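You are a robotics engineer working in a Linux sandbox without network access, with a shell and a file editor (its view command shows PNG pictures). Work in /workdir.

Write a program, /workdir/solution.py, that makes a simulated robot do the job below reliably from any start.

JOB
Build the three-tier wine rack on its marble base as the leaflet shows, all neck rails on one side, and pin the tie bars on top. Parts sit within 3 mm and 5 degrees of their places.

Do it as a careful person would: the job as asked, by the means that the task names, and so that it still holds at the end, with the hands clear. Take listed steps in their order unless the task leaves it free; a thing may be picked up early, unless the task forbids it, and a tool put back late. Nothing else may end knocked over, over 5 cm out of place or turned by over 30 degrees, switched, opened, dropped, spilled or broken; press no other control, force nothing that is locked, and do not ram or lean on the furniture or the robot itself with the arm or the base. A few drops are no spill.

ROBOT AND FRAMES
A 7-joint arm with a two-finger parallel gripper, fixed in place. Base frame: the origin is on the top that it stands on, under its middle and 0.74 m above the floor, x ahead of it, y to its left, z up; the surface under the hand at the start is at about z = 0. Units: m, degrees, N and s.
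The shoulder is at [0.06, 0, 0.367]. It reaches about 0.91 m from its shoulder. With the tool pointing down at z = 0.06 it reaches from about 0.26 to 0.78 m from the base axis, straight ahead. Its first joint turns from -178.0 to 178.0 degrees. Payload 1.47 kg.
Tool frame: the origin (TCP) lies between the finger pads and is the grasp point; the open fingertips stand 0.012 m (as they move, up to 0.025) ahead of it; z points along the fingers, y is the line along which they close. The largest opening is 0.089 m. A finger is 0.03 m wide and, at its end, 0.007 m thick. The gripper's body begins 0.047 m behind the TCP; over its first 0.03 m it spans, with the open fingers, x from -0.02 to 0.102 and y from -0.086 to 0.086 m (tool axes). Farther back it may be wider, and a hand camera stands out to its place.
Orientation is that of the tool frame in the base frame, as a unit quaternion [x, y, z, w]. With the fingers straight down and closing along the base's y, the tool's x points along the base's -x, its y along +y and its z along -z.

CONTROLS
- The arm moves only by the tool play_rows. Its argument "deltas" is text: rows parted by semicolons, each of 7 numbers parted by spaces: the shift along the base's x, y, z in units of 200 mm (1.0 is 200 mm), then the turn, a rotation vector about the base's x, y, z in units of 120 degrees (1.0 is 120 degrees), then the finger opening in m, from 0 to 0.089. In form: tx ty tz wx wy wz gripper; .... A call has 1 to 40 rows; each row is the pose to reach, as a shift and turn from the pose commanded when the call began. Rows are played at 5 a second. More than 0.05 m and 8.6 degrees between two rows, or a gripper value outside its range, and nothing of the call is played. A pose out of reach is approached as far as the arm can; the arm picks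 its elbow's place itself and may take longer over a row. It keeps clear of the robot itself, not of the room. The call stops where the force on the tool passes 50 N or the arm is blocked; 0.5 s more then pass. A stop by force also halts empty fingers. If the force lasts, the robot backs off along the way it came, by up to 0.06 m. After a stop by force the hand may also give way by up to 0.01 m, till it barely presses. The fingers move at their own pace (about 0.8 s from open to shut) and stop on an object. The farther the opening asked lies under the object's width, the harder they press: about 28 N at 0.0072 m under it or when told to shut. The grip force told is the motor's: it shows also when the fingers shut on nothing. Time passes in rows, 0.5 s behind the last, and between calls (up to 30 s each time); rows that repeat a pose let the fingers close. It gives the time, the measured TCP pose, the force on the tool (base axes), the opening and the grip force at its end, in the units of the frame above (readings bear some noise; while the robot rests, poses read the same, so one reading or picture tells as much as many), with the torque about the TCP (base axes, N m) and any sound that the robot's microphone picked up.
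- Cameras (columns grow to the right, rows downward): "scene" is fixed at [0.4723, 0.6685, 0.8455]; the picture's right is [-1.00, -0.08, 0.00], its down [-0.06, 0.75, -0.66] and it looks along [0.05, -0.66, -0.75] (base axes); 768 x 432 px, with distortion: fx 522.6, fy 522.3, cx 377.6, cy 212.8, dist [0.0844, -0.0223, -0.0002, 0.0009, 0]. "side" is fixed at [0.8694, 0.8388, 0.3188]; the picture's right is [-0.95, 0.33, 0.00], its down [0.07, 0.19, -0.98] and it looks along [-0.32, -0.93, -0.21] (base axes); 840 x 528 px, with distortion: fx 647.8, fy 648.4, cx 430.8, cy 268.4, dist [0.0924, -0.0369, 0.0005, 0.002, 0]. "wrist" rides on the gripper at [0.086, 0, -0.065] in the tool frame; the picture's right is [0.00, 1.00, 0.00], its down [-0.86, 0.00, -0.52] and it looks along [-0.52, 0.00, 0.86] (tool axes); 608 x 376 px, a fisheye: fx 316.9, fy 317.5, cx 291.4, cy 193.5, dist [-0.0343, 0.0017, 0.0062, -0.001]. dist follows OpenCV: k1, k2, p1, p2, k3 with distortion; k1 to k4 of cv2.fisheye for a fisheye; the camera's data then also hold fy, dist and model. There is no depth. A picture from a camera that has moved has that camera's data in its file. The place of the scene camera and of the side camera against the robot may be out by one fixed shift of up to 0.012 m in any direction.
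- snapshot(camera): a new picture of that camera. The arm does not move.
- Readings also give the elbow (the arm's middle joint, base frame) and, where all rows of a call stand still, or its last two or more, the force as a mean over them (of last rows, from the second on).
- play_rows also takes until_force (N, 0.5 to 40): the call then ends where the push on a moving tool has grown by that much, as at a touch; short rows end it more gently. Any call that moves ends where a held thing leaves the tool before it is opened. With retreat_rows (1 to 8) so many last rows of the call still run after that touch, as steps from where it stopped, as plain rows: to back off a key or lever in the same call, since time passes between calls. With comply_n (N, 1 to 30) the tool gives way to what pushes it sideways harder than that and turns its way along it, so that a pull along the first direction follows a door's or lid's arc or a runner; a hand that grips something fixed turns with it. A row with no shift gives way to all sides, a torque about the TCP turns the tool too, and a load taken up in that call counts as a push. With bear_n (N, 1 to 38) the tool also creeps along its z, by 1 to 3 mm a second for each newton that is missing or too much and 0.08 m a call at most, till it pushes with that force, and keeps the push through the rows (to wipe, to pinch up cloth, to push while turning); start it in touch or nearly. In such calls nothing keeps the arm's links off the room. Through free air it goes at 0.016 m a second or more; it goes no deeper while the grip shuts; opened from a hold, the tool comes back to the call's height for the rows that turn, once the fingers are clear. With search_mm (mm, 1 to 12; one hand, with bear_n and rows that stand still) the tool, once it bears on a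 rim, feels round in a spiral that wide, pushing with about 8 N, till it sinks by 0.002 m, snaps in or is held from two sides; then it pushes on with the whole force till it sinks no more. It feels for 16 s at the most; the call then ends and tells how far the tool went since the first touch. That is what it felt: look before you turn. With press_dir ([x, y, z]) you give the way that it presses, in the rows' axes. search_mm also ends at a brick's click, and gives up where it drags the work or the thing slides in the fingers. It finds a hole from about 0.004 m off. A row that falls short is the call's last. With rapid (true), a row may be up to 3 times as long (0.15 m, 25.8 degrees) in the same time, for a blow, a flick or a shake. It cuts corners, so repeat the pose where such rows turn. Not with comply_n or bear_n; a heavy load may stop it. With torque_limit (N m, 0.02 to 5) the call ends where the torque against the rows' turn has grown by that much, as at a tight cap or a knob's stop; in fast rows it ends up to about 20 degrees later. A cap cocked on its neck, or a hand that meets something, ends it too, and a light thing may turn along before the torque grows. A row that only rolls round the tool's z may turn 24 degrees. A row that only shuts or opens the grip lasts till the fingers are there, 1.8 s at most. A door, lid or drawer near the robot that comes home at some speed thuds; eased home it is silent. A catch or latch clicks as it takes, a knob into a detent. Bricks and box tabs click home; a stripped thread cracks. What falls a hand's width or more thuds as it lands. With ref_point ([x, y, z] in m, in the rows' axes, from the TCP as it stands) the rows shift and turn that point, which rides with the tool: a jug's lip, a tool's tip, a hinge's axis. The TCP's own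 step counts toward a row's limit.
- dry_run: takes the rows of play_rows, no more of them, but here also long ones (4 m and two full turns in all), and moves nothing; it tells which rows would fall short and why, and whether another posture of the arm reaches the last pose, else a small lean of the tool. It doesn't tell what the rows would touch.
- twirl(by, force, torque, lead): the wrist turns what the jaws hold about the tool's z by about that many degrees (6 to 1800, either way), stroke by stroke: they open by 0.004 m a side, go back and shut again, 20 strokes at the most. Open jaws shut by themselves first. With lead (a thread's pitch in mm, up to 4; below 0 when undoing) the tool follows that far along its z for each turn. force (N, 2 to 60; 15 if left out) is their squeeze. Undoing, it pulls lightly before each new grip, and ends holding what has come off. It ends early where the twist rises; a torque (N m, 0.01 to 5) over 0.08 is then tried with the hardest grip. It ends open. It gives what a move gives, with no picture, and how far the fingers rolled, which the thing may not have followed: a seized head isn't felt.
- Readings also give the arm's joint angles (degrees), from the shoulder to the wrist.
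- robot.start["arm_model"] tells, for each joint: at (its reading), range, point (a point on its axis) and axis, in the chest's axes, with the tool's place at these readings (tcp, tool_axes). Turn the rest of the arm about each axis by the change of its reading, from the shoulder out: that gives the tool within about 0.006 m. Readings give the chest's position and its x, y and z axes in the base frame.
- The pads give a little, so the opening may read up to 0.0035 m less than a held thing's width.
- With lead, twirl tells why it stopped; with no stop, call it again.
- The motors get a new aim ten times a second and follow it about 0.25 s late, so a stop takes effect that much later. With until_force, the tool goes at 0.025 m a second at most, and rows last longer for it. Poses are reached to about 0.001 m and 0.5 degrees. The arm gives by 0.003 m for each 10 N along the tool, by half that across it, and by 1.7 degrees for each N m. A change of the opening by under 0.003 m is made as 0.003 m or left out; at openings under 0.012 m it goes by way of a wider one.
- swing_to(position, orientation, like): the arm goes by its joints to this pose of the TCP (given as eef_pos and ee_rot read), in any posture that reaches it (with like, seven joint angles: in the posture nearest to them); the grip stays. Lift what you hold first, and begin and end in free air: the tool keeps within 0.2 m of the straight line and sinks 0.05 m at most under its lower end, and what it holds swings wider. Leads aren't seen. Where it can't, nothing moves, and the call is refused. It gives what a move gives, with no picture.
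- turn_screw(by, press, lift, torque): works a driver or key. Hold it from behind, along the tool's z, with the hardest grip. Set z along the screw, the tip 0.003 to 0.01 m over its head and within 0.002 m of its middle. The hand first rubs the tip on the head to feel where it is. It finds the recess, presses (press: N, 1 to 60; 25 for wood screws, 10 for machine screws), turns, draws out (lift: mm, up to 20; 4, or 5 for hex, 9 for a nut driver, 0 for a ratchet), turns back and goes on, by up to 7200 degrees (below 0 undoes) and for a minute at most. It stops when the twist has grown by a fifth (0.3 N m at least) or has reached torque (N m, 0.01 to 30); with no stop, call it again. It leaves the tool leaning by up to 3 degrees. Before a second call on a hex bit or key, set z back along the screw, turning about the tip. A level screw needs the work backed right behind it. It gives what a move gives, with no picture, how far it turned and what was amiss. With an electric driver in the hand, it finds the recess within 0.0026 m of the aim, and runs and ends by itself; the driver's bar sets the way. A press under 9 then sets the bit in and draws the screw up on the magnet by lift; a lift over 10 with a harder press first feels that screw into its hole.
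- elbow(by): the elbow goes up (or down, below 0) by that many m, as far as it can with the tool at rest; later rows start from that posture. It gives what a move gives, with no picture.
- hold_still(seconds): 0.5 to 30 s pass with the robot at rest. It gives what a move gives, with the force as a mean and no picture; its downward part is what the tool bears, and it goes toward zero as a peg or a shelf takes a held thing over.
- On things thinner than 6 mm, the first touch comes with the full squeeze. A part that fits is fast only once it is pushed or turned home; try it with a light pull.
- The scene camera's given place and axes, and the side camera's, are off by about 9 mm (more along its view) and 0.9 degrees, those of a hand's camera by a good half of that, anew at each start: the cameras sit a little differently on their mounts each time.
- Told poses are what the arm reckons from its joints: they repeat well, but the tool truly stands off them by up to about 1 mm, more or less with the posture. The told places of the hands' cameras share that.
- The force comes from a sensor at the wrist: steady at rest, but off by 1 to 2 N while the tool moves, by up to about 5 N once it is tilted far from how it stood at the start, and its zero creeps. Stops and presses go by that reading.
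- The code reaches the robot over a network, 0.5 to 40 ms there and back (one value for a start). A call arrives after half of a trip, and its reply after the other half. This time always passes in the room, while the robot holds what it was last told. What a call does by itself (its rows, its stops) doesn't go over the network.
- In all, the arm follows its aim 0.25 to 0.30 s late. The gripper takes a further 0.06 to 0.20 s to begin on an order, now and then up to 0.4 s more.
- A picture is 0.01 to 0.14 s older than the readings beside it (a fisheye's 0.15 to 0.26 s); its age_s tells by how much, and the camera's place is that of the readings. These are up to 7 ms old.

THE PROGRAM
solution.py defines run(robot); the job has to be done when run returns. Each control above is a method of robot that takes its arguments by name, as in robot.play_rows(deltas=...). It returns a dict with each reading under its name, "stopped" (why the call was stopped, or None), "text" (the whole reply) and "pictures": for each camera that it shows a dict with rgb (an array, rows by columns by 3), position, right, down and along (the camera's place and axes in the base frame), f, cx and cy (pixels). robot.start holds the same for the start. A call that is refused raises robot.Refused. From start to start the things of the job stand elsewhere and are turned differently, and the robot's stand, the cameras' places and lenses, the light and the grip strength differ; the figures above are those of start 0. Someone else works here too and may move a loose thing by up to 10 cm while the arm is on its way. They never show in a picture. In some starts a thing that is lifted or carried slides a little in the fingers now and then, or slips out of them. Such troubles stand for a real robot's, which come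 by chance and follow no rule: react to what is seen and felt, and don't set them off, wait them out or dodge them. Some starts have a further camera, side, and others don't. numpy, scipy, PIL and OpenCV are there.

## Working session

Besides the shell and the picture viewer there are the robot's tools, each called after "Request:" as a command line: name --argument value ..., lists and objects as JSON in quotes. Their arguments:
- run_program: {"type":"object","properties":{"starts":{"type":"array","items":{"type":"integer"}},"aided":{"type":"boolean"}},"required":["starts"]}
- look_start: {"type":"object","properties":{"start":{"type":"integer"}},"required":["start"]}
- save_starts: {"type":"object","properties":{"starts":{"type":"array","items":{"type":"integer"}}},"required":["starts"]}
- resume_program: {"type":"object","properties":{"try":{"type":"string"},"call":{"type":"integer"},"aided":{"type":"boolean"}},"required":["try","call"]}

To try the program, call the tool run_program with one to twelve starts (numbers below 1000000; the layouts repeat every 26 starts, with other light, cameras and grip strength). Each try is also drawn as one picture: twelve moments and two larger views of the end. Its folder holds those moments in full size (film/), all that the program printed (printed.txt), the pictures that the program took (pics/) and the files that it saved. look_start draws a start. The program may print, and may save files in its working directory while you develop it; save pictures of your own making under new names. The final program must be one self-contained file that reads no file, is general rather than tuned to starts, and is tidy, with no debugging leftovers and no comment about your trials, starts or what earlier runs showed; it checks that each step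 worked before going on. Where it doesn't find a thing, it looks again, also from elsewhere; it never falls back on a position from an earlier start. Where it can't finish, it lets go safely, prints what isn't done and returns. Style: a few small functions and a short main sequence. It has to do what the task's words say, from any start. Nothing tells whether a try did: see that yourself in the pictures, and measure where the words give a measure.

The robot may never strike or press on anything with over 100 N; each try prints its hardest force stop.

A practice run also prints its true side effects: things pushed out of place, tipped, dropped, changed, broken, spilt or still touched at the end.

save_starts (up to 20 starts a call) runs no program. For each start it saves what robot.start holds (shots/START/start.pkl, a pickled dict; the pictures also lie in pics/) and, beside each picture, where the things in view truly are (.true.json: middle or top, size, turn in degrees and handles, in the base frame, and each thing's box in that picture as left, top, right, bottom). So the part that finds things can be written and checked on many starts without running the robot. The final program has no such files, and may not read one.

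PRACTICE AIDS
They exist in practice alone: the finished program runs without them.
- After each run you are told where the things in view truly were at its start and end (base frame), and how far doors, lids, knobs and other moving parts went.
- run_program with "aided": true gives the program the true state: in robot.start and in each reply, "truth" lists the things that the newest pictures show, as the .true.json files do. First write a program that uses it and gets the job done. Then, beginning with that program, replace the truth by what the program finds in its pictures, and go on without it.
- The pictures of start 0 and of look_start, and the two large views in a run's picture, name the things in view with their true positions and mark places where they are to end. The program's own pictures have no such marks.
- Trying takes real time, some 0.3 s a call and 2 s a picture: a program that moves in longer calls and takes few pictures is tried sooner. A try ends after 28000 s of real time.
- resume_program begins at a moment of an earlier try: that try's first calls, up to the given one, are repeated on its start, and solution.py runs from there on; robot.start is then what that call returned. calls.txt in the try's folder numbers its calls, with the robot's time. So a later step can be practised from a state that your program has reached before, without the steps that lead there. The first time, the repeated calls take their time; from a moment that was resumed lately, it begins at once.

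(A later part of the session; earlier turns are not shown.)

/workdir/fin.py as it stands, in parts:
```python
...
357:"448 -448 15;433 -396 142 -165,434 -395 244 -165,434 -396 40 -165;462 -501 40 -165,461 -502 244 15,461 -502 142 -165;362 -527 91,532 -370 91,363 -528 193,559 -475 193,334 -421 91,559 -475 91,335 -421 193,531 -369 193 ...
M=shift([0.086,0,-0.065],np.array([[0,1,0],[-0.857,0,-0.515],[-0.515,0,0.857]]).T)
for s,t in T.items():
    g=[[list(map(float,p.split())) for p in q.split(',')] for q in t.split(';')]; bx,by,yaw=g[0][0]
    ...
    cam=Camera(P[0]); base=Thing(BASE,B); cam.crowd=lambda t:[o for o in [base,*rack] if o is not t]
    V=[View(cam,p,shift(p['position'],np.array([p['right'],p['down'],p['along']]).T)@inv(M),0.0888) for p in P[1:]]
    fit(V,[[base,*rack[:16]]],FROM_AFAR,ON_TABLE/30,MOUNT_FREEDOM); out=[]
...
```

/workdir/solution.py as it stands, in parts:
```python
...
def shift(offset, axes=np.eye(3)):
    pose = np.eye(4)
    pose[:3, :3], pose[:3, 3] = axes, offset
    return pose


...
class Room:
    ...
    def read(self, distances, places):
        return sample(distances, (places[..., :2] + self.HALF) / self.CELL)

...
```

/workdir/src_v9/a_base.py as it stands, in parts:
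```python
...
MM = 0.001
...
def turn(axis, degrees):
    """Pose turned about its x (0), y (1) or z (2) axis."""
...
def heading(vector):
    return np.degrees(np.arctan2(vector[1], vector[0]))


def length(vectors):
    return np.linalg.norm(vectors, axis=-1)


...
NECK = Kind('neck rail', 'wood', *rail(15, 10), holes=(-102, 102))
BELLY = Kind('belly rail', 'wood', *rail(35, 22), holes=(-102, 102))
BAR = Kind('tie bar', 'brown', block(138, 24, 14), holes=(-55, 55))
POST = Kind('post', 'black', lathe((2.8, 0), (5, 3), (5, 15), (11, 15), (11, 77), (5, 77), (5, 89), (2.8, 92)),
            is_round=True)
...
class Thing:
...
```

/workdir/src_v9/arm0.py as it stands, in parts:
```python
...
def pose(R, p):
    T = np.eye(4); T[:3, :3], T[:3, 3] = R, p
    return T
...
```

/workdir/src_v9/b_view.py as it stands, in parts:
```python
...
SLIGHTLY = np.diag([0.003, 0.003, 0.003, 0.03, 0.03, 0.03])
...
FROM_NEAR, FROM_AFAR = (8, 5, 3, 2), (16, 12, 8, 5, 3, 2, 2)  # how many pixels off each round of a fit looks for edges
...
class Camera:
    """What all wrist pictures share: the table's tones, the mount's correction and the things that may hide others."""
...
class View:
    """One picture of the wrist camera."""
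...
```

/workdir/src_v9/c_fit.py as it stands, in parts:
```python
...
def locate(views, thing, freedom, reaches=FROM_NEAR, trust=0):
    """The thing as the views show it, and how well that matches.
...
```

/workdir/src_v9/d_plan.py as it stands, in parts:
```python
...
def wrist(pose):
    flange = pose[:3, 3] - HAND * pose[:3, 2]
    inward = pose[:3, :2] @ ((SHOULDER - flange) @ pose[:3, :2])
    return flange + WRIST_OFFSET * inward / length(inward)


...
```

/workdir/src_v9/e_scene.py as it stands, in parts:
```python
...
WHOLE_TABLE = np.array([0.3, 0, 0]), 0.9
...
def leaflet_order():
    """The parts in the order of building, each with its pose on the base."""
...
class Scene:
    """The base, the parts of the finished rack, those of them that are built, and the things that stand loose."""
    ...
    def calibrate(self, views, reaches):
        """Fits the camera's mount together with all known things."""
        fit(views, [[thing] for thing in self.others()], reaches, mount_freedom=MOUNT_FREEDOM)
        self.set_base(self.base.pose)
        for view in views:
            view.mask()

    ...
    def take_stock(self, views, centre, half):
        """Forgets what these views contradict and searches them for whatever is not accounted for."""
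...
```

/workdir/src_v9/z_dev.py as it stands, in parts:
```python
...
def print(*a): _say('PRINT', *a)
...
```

Request:
run_program --starts '[370,371]'

```text
start 370: the program ran to its end; ended at 1048 s after 498 calls; force stops 0; side effects: none; picture: runs/033_start370/film.png
truly, at the start (base frame, m): marble base middle [0.421, -0.326, 0.018], turned -91.0 degrees; neck rail middle [0.763, -0.098, 0.02], turned 163.0 degrees; belly rail middle [0.665, 0.101, 0.02], turned 3.0 degrees; rack post middle [0.226, -0.262, 0.053], turned -179.0 degrees; rack post middle [0.174, -0.263, 0.053], turned -179.0 degrees; rack post middle [0.122, -0.263, 0.053], turned -179.0 degrees; rack post middle [0.07, -0.264, 0.053], turned -179.0 degrees; neck rail middle [0.469, -0.045, 0.02], turned -103.0 degrees; belly rail middle [0.711, -0.282, 0.02], turned -174.0 degrees; rack post middle [0.227, -0.314, 0.053], turned -179.0 degrees; rack post middle [0.175, -0.315, 0.053], turned -179.0 degrees; rack post middle [0.123, -0.315, 0.053], turned -179.0 degrees; rack post middle [0.071, -0.316, 0.053], turned -179.0 degrees; neck rail middle [0.7, -0.2, 0.02], turned 179.0 degrees; belly rail middle [0.761, -0.342, 0.02], turned -168.0 degrees; tie bar middle [0.158, -0.092, 0.007], turned -88.0 degrees
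truly, at the end (base frame, m): marble base middle [0.421, -0.326, 0.018], turned -91.0 degrees; neck rail middle [0.366, -0.325, 0.142], turned 89.0 degrees; belly rail middle [0.475, -0.327, 0.244], turned -92.0 degrees; rack post middle [0.473, -0.429, 0.091], turned 179.0 degrees; rack post middle [0.479, -0.225, 0.091], turned -166.0 degrees; rack post middle [0.369, -0.223, 0.193], turned -167.0 degrees; rack post middle [0.479, -0.225, 0.193], turned -121.0 degrees; neck rail middle [0.365, -0.324, 0.244], turned 88.0 degrees; belly rail middle [0.476, -0.327, 0.142], turned 88.0 degrees; rack post middle [0.363, -0.426, 0.091], turned 163.0 degrees; rack post middle [0.368, -0.223, 0.091], turned -167.0 degrees; rack post middle [0.363, -0.426, 0.193], turned 163.0 degrees; rack post middle [0.473, -0.429, 0.193], turned -137.0 degrees; neck rail middle [0.366, -0.325, 0.04], turned 89.0 degrees; belly rail middle [0.476, -0.327, 0.04], turned 88.0 degrees; tie bar middle [0.418, -0.427, 0.271], turned -1.0 degrees
Setback: the belly rail could not be gripped.
Setback: the tie bar slipped out of the fingers.
Setback: the pin slipped out of the fingers.
Setback: the pin slipped out of the fingers.
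The wine rack is built and pinned.

start 371: the program ran to its end; ended at 908 s after 456 calls; force stops 0; side effects: none; picture: runs/033_start371/film.png
truly, at the start (base frame, m): marble base middle [0.407, -0.162, 0.018], turned -176.0 degrees; neck rail middle [0.665, 0.035, 0.02], turned 155.0 degrees; belly rail middle [0.699, -0.251, 0.02], turned 178.0 degrees; rack post middle [0.175, -0.243, 0.053], turned -179.0 degrees; rack post middle [0.123, -0.244, 0.053], turned -179.0 degrees; rack post middle [0.071, -0.246, 0.053], turned -179.0 degrees; rack post middle [0.019, -0.247, 0.053], turned -179.0 degrees; neck rail middle [0.698, -0.125, 0.02], turned 164.0 degrees; belly rail middle [0.71, -0.299, 0.02], turned 177.0 degrees; rack post middle [0.176, -0.295, 0.053], turned -179.0 degrees; rack post middle [0.124, -0.296, 0.053], turned -179.0 degrees; rack post middle [0.072, -0.298, 0.053], turned -179.0 degrees; rack post middle [0.02, -0.299, 0.053], turned -179.0 degrees; neck rail middle [0.698, -0.202, 0.02], turned 175.0 degrees; belly rail middle [0.695, -0.396, 0.02], turned 178.0 degrees; tie bar middle [0.188, -0.062, 0.007], turned -48.0 degrees
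truly, at the end (base frame, m): marble base middle [0.407, -0.162, 0.018], turned -176.0 degrees; neck rail middle [0.403, -0.107, 0.244], turned -176.0 degrees; belly rail middle [0.41, -0.217, 0.04], turned -176.0 degrees; rack post middle [0.308, -0.225, 0.091], turned -176.0 degrees; rack post middle [0.512, -0.21, 0.091], turned -161.0 degrees; rack post middle [0.512, -0.21, 0.193], turned -117.0 degrees; rack post middle [0.504, -0.101, 0.193], turned -56.0 degrees; neck rail middle [0.403, -0.107, 0.04], turned -176.0 degrees; belly rail middle [0.41, -0.217, 0.244], turned -176.0 degrees; rack post middle [0.301, -0.115, 0.091], turned -162.0 degrees; rack post middle [0.505, -0.1, 0.091], turned -146.0 degrees; rack post middle [0.309, -0.224, 0.193], turned -131.0 degrees; rack post middle [0.301, -0.114, 0.193], turned -71.0 degrees; neck rail middle [0.403, -0.107, 0.142], turned -176.0 degrees; belly rail middle [0.411, -0.217, 0.142], turned -176.0 degrees; tie bar middle [0.304, -0.169, 0.271], turned -85.0 degrees
Setback: the belly rail could not be gripped.
The wine rack is built and pinned.
```

```bash
cd /workdir && python3 - <<'E'
import re
s=open('fin.py').read()
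T='''T={358:"280 401 -91;226 401 244 -91,225 401 40 -91,226 402 142 -91;336 400 40 -91,337 399 142 -91,336 400 244 -91;335 298 91,337 502 91,228 503 193,337 501 193,225 299 91,227 503 91,226 300 193,335 298 193;282 502 271 179",
359:"487 -231 76;434 -217 40 76,434 -217 244 76,434 -218 142 76;541 -245 142 -104,541 -244 40 76,541 -244 244 -104;515 -343 91,565 -146 91,458 -118 193,566 -146 193,408 -317 91,459 -119 91,408 -316 193,516 -344 193;513 -131 271 166",
360:"464 168 90;409 168 40 -90,409 168 244 -90,409 168 142 90;519 169 40 -90,519 168 244 -90,519 168 142 -90;520 66 91,519 270 91,409 270 193,519 269 193,409 66 91,409 270 91,410 66 193,519 67 193;463 271 271 -180",
361:"367 311 -125;322 343 142 -125,322 342 244 -125,322 342 40 -125;412 280 40 -125,412 280 244 -125,412 280 142 56;264 258 91,380 427 91,264 258 193,355 196 193,354 197 91,470 364 91,379 426 193,470 364 193;309 226 271 -34",
362:"449 -223 -104;396 -210 244 -104,396 -209 40 76,396 -210 142 -105;502 -237 244 75,502 -237 142 76,502 -237 40 76;371 -308 91,528 -138 91,421 -110 193,528 -138 193,477 -335 91,421 -111 91,370 -308 193,477 -336 193;424 -322 271 -15",
363:"440 143 -48;400 107 244 132,399 107 40 132,399 107 142 132;482 180 142 132,482 180 244 131,481 180 40 132;550 105 91,413 256 91,331 183 193,414 256 193,468 31 91,331 183 91,467 32 193,549 104 193;508 67 271 41",
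364:"462 -2 -139;426 38 40 41,426 39 244 -139,426 38 142 -139;499 -44 40 -139,498 -44 142 41,499 -44 244 -139;350 -29 91,575 24 91,576 23 193,503 106 193,422 -112 91,502 106 91,421 -111 193,349 -29 193;385 -70 271 131",
365:"416 -294 172;408 -348 142 -8,408 -348 244 172,408 -348 40 172;424 -239 142 172,424 -239 244 172,424 -239 40 -8;525 -254 91,323 -226 91,308 -333 193,322 -226 193,508 -363 91,307 -333 91,508 -363 193,525 -253 193;315 -279 271 -98",
366:"416 -369 83;362 -362 142 -97,362 -362 40 83,362 -362 244 83;471 -376 142 83,471 -376 40 83,471 -375 244 -97;459 -477 91,483 -275 91,374 -261 193,483 -275 193,349 -463 91,375 -260 91,350 -463 193,459 -477 193;429 -268 271 173",
367:"130 323 -167;118 376 40 12,118 377 244 -168,118 377 142 -168;142 270 40 13,142 270 142 -167,142 269 244 -168;43 247 91,42 247 193,19 355 193,218 399 91,241 292 193,218 398 193,242 292 91,19 354 91;229 344 271 103",
368:"510 198 124;465 168 40 124,466 168 142 -56,465 168 244 -56;556 230 40 124,556 231 244 125,556 230 142 -56;523 84 91,498 315 91,408 252 193,499 315 193,614 147 91,408 253 91,522 83 193,614 146 193;568 115 271 35",
369:"444 -305 178;442 -360 40 177,442 -360 142 -3,441 -360 244 -2;446 -251 40 178,447 -250 142 178,446 -250 244 177;543 -365 91,340 -356 91,543 -365 193,548 -255 193,548 -255 91,345 -247 91,340 -356 193,344 -245 193;342 -300 271 88",
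370:"421 -326 -91;366 -325 142 89,365 -324 244 88,366 -325 40 89;475 -327 244 -92,476 -327 142 88,476 -327 40 88;473 -429 91,479 -225 91,369 -223 193,479 -225 193,363 -426 91,368 -223 91,363 -426 193,473 -429 193;418 -427 271 -1",
371:"407 -162 -176;403 -107 244 -176,403 -107 40 -176,403 -107 142 -176;410 -217 40 -176,410 -217 244 -176,411 -217 142 -176;308 -225 91,512 -210 91,512 -210 193,504 -101 193,301 -115 91,505 -100 91,309 -224 193,301 -114 193;304 -169 271 -85"}
'''
a,b=s.index('T={346'),s.index('M=shift(')
open('fin2.py','w').write(s[:a]+T+s[b:])
E
python3 fin2.py; md5sum solution.py runs/031_start346/solution.py runs/032_start358/solution.py runs/033_start371/solution.py
cat runs/03[123]_start*/printed.txt | sort | uniq -c; echo tries with slips: $(grep -l slipped runs/03[123]_start*/printed.txt | wc -l)
python3 - <<'E'
import glob,cv2,numpy as np
ims=[]
for s in range(358,372):
    for f in sorted(glob.glob(f'/workdir/runs/03[23]_start{s}/pics/*wrist*.png'),key=lambda f:int(f.split('/')[-1].split('_')[0]))[-2:]:
        im=cv2.resize(cv2.imread(f)[30:,90:510],(300,247),interpolation=cv2.INTER_AREA); cv2.putText(im,str(s),(2,18),0,0.6,(0,0,255),2); ims.append(im)
ims+=[0*ims[0]]*2
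cv2.imwrite('/workdir/v/end032.png',np.vstack([np.hstack(ims[i:i+6]) for i in range(0,30,6)]))
E
```

```text
358 true: 15 places, worst 2.8 mm 0 deg | seen bars, pins: 0.6(0.78) 0.2(0.77) 2.3(0.76) 3.3(0.67) 2.1(0.75) 0.8(0.54)
359 true: 15 places, worst 1.7 mm 0 deg | seen bars, pins: 0.7(0.73) 1.0(0.78) 0.7(0.61) 1.1(0.64) 0.3(0.67) 1.3(0.81)
360 true: 15 places, worst 1.4 mm 0 deg | seen bars, pins: 0.7(0.73) 0.9(0.73) 0.3(0.75) 0.5(0.67) 1.2(0.83) 1.1(0.80)
361 true: 15 places, worst 1.5 mm 1 deg | seen bars, pins: 0.7(0.81) 0.6(0.77) 0.9(0.78) 0.3(0.79) 1.1(0.86) 0.9(0.70)
362 true: 15 places, worst 1.2 mm 1 deg | seen bars, pins: 0.6(0.83) 0.2(0.88) 0.6(0.58) 0.5(0.65) 1.4(0.82) 1.2(0.87)
363 true: 15 places, worst 1.6 mm 1 deg | seen bars, pins: 0.4(0.73) 0.2(0.79) 0.8(0.63) 1.0(0.71) 1.1(0.70) 1.6(0.84)
364 true: 15 places, worst 1.9 mm 0 deg | seen bars, pins: 0.7(0.76) 0.1(0.86) 1.7(0.76) 1.9(0.68) 1.8(0.84) 2.1(0.81)
365 true: 15 places, worst 1.4 mm 0 deg | seen bars, pins: 0.5(0.69) 0.5(0.73) 1.3(0.69) 1.6(0.75) 1.0(0.70) 1.6(0.70)
366 true: 15 places, worst 1.6 mm 0 deg | seen bars, pins: 0.2(0.78) 0.5(0.87) 0.5(0.79) 0.3(0.66) 1.3(0.78) 1.3(0.72)
367 true: 15 places, worst 2.0 mm 1 deg | seen bars, pins: 0.6(0.68) 0.8(0.71) 1.4(0.86) 1.5(0.78) 1.2(0.72) 1.5(0.56)
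368 true: 15 places, worst 3.1 mm 1 deg | seen bars, pins: 0.4(0.78) 0.7(0.79) 1.6(0.70) 2.3(0.59) 2.0(0.83) 2.3(0.83)
369 true: 15 places, worst 1.8 mm 1 deg | seen bars, pins: 0.5(0.81) 0.6(0.76) 1.1(0.45) 1.4(0.76) 0.7(0.53) 1.3(0.78)
370 true: 15 places, worst 1.6 mm 1 deg | seen bars, pins: 0.2(0.82) 0.6(0.89) 1.3(0.73) 1.7(0.76) 1.0(0.83) 1.4(0.82)
371 true: 15 places, worst 1.5 mm 1 deg | seen bars, pins: 0.5(0.80) 0.7(0.82) 1.4(0.78) 1.1(0.71) 1.5(0.82) 0.9(0.60)
e214be8f0ba512a1b9477ead5caffe02  solution.py
e214be8f0ba512a1b9477ead5caffe02  runs/031_start346/solution.py
e214be8f0ba512a1b9477ead5caffe02  runs/032_start358/solution.py
e214be8f0ba512a1b9477ead5caffe02  runs/033_start371/solution.py
      3 Setback: the belly rail could not be gripped.
      9 Setback: the belly rail slipped out of the fingers.
      2 Setback: the neck rail could not be gripped.
      6 Setback: the neck rail slipped out of the fingers.
      2 Setback: the pin is not where it was.
     10 Setback: the pin slipped out of the fingers.
      1 Setback: the post is not seen in its place.
      1 Setback: the post slipped out of the fingers.
      2 Setback: the tie bar could not be gripped.
      3 Setback: the tie bar slipped out of the fingers.
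     26 The wine rack is built and pinned.
tries with slips: 14
```

View /workdir/v/end032.png

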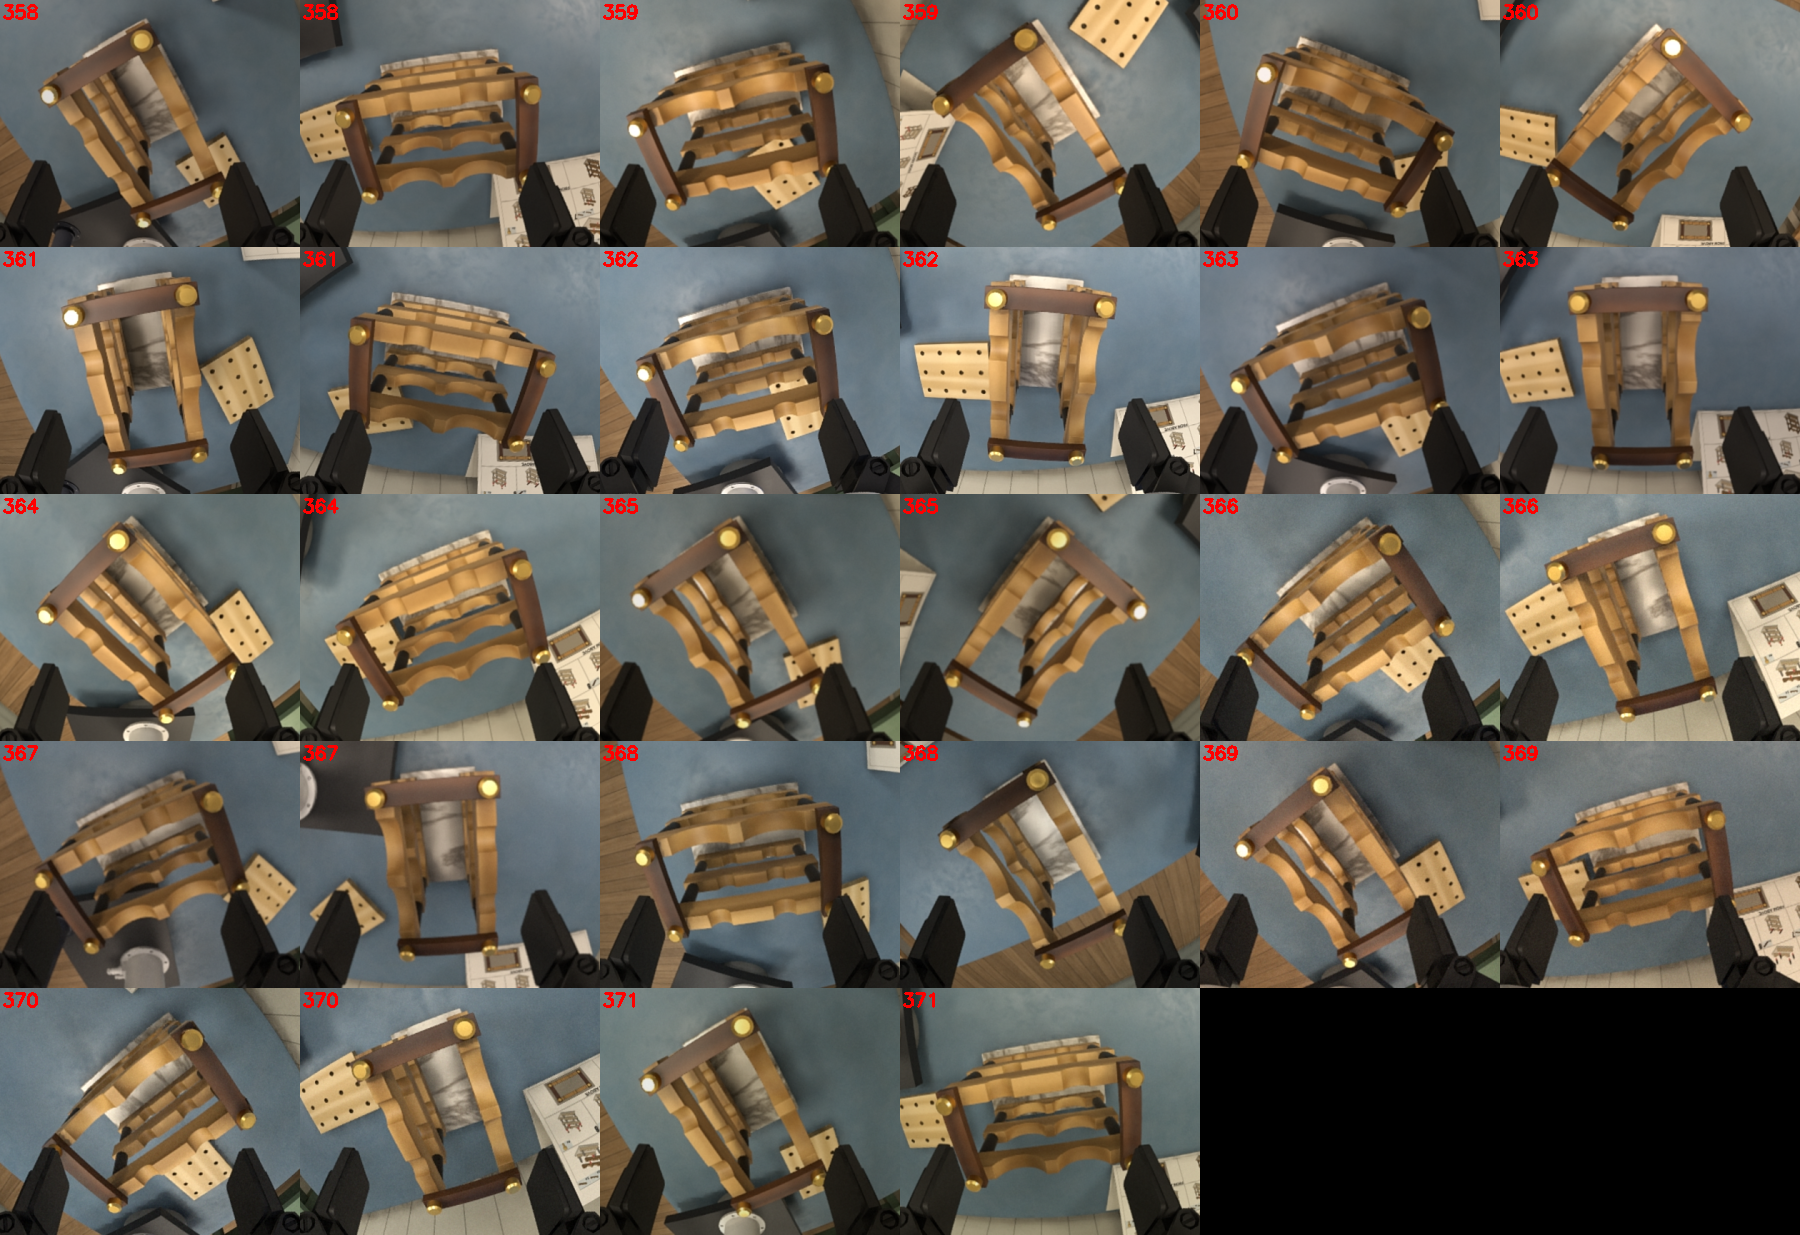

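View /workdir/runs/032_start367/film.png

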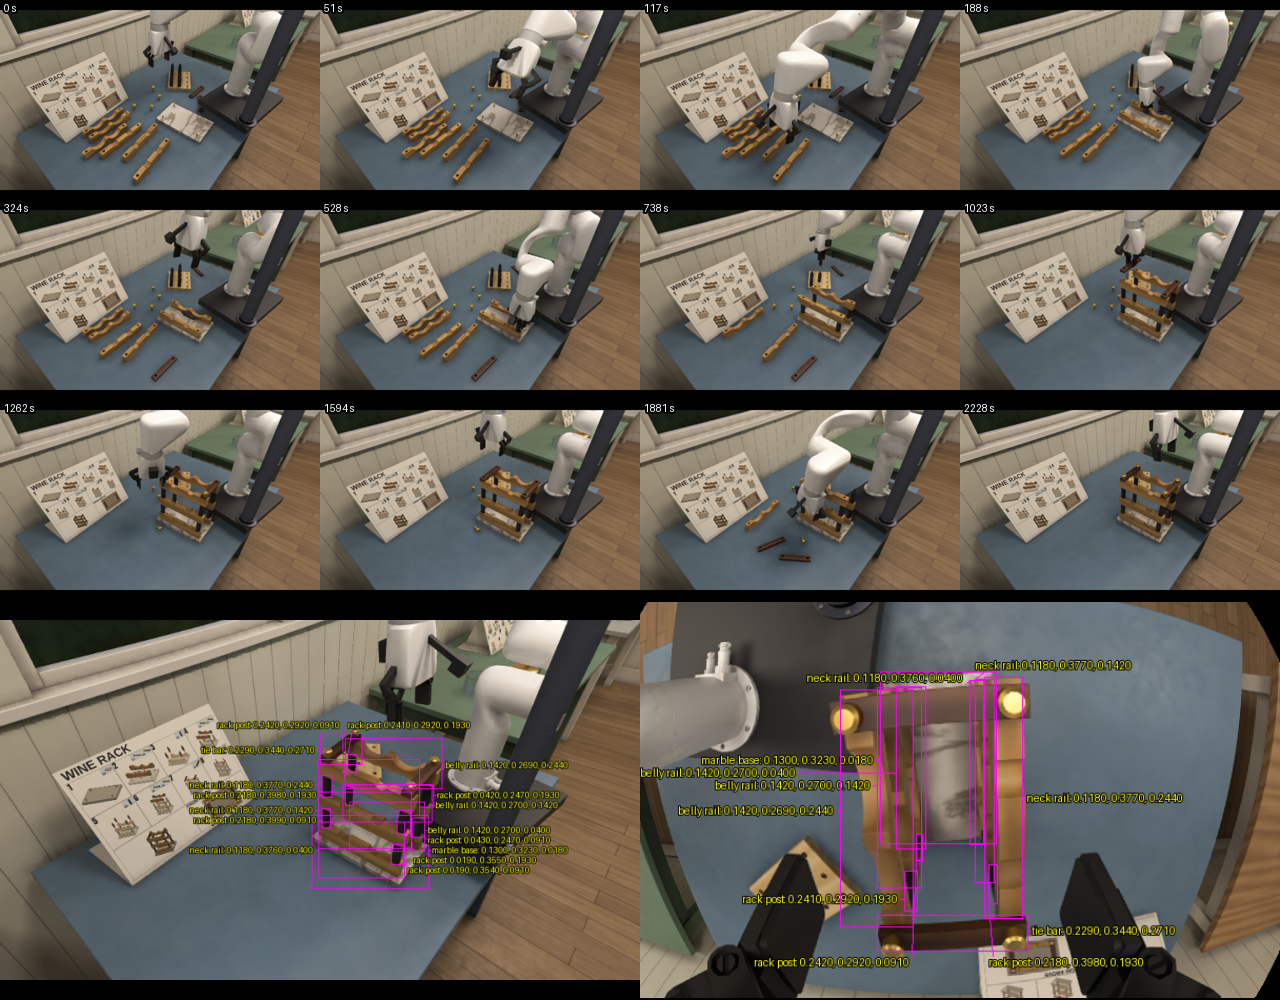

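```bash
cd /workdir && cat > fin3.py <<'E'
from dev import *
import json
ALL={}
for f in ('fin.py','fin2.py'):
    t=open(f).read(); exec(t[t.index('T={'):t.index('for s,t in T')]); ALL.update(T)
def load(f):
    p=json.load(open(f)); p['rgb']=cv2.imread(f[:-4]+'png')[...,::-1]; return p
for s in map(int,sys.argv[1:]):
    g=[[list(map(float,p.split())) for p in q.split(',')] for q in ALL[s].split(';')]; told=np.array(g[0][0])
    fs=sorted(glob.glob(f'runs/03[123]_start{s}/pics/*wrist.json'),key=lambda f:int(f.split('/')[-1].split('_')[0]))
    cam=Camera(load(fs[0]))
    mk=lambda p:View(cam,p,shift(p['position'],np.array([p['right'],p['down'],p['along']]).T)@inv(M),0.0888)
    V=[mk(p) for p in takewhile(lambda p:p['position'][2]>0.27,map(load,fs[1:18]))]
    sc=Scene(V); sc.calibrate(V,FROM_AFAR); sc.take_stock(V,*WHOLE_TABLE); sc.calibrate(V,(3,2,2))
    d=np.r_[sc.base.pose[:2,3]/MM-told[:2],(heading(sc.base.pose[:,0])-told[2]+90)%180-90]
    c=np.clip(d,-.5,.5); B=shift(np.r_[told[:2]+c[:2],0]*MM)@turn(2,heading(sc.base.pose[:,0])-d[2]+c[2])
    rack=[Thing(k,B@p) for k,p in leaflet_order()]
    worst=max((min(length(p.middle/MM-r[:3]) for p in rack if p.kind is k),k.name,r[2]) for k,rows in zip((NECK,BELLY,POST,BAR),g[1:]) for r in rows)
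    W=[mk(load(f)) for f in fs[-3:]]
    seen=[length(locate(W,p,SLIGHTLY)[0].middle-p.middle)/MM for p in sc.rack[14:]]
    print(s,'base seen-told',np.round(d,2),'| listed parts worst %.1f (%s z%d)'%worst,'| bars, pins',np.round(seen,1),flush=True)
E
python3 fin3.py 368 $(seq 346 357) > f3a.txt 2>&1 & python3 fin3.py 358 $(seq 359 367) 369 370 371 > /workdir/f3b.txt 2>&1; wait; sort /workdir/f3a.txt /workdir/f3b.txt | cut -c1-150
```

```text
346 base seen-told [-0.28 -0.15  0.15] | listed parts worst 1.5 (post z193) | bars, pins [0.9 0.5 0.5 0.8 1.5 1.3]
347 base seen-told [-0.12 -0.03 -0.41] | listed parts worst 1.8 (post z91) | bars, pins [1.1 1.1 0.4 0.9 1.7 0.9]
348 base seen-told [-0.28  0.65 -0.05] | listed parts worst 1.5 (post z91) | bars, pins [0.7 0.4 0.7 0.7 0.9 1.4]
349 base seen-told [0.48 0.09 0.19] | listed parts worst 1.0 (post z193) | bars, pins [0.5 0.9 0.4 0.6 0.8 0.1]
350 base seen-told [-0.02 -0.22 -0.43] | listed parts worst 1.4 (post z193) | bars, pins [0.8 1.  1.  0.9 1.1 1.2]
351 base seen-told [ 0.76  0.91 -0.15] | listed parts worst 1.5 (post z193) | bars, pins [0.9 1.1 1.3 0.3 1.2 1.1]
352 base seen-told [ 1.06  0.92 -0.01] | listed parts worst 1.5 (tie bar z271) | bars, pins [1.2 1.6 1.4 0.5 1.4 0.9]
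353 base seen-told [0.13 0.98 0.46] | listed parts worst 1.3 (neck rail z244) | bars, pins [0.9 1.4 1.9 0.6 1.9 1.6]
354 base seen-told [0.34 0.33 0.05] | listed parts worst 1.7 (post z193) | bars, pins [0.8 1.2 0.9 1.7 0.6 1.3]
355 base seen-told [-0.37 -0.52 -0.19] | listed parts worst 1.5 (neck rail z142) | bars, pins [1.  1.  1.  0.9 1.3 1.2]
356 base seen-told [-1.28  0.13 -0.14] | listed parts worst 1.4 (post z193) | bars, pins [0.5 1.  1.  0.8 1.1 0.9]
357 base seen-told [-0.04 -0.54 -0.28] | listed parts worst 1.8 (post z193) | bars, pins [1.5 0.8 1.5 0.7 0.6 0.7]
358 base seen-told [ 0.95 -0.44  0.44] | listed parts worst 1.8 (belly rail z142) | bars, pins [1.2 1.7 1.4 2.2 1.9 0.8]
359 base seen-told [-0.33  0.7  -0.04] | listed parts worst 1.7 (tie bar z271) | bars, pins [0.8 1.2 0.5 0.3 1.  1.6]
360 base seen-told [-0.48  0.55  0.27] | listed parts worst 2.0 (post z193) | bars, pins [0.8 0.5 0.5 0.8 1.2 0.8]
361 base seen-told [ 0.22 -0.2   0.15] | listed parts worst 1.4 (post z193) | bars, pins [0.9 1.1 1.2 0.6 1.6 1.1]
362 base seen-told [ 0.09 -0.18 -0.24] | listed parts worst 0.9 (post z193) | bars, pins [1.1 0.7 0.9 0.9 1.2 1.6]
363 base seen-told [ 0.81  0.72 -0.02] | listed parts worst 1.4 (post z193) | bars, pins [0.8 0.9 0.6 1.2 1.2 1.4]
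364 base seen-told [-1.28 -0.38  0.58] | listed parts worst 1.9 (post z193) | bars, pins [1.1 1.1 1.6 1.4 2.  2.3]
365 base seen-told [-0.51  0.48  0.03] | listed parts worst 1.4 (post z193) | bars, pins [0.8 0.7 1.5 1.4 0.7 2.1]
366 base seen-told [0.21 0.16 0.19] | listed parts worst 1.7 (post z91) | bars, pins [0.7 1.3 0.7 1.  1.6 1.8]
367 base seen-told [-0.46 -1.15 -0.41] | listed parts worst 1.5 (post z193) | bars, pins [1.1 1.3 1.7 1.  0.5 1. ]
368 base seen-told [0.17 1.53 0.49] | listed parts worst 1.8 (post z91) | bars, pins [1.  1.3 1.3 1.3 1.1 1.7]
369 base seen-told [-0.7   0.21 -0.42] | listed parts worst 1.8 (post z91) | bars, pins [0.6 0.9 0.6 1.2 0.5 1.6]
370 base seen-told [ 0.2   0.79 -0.35] | listed parts worst 1.2 (neck rail z244) | bars, pins [1.2 0.8 1.2 1.3 0.9 1. ]
371 base seen-told [-0.95  0.03  0.09] | listed parts worst 1.2 (post z193) | bars, pins [0.9 0.7 0.9 0.9 0.7 1.4]
```

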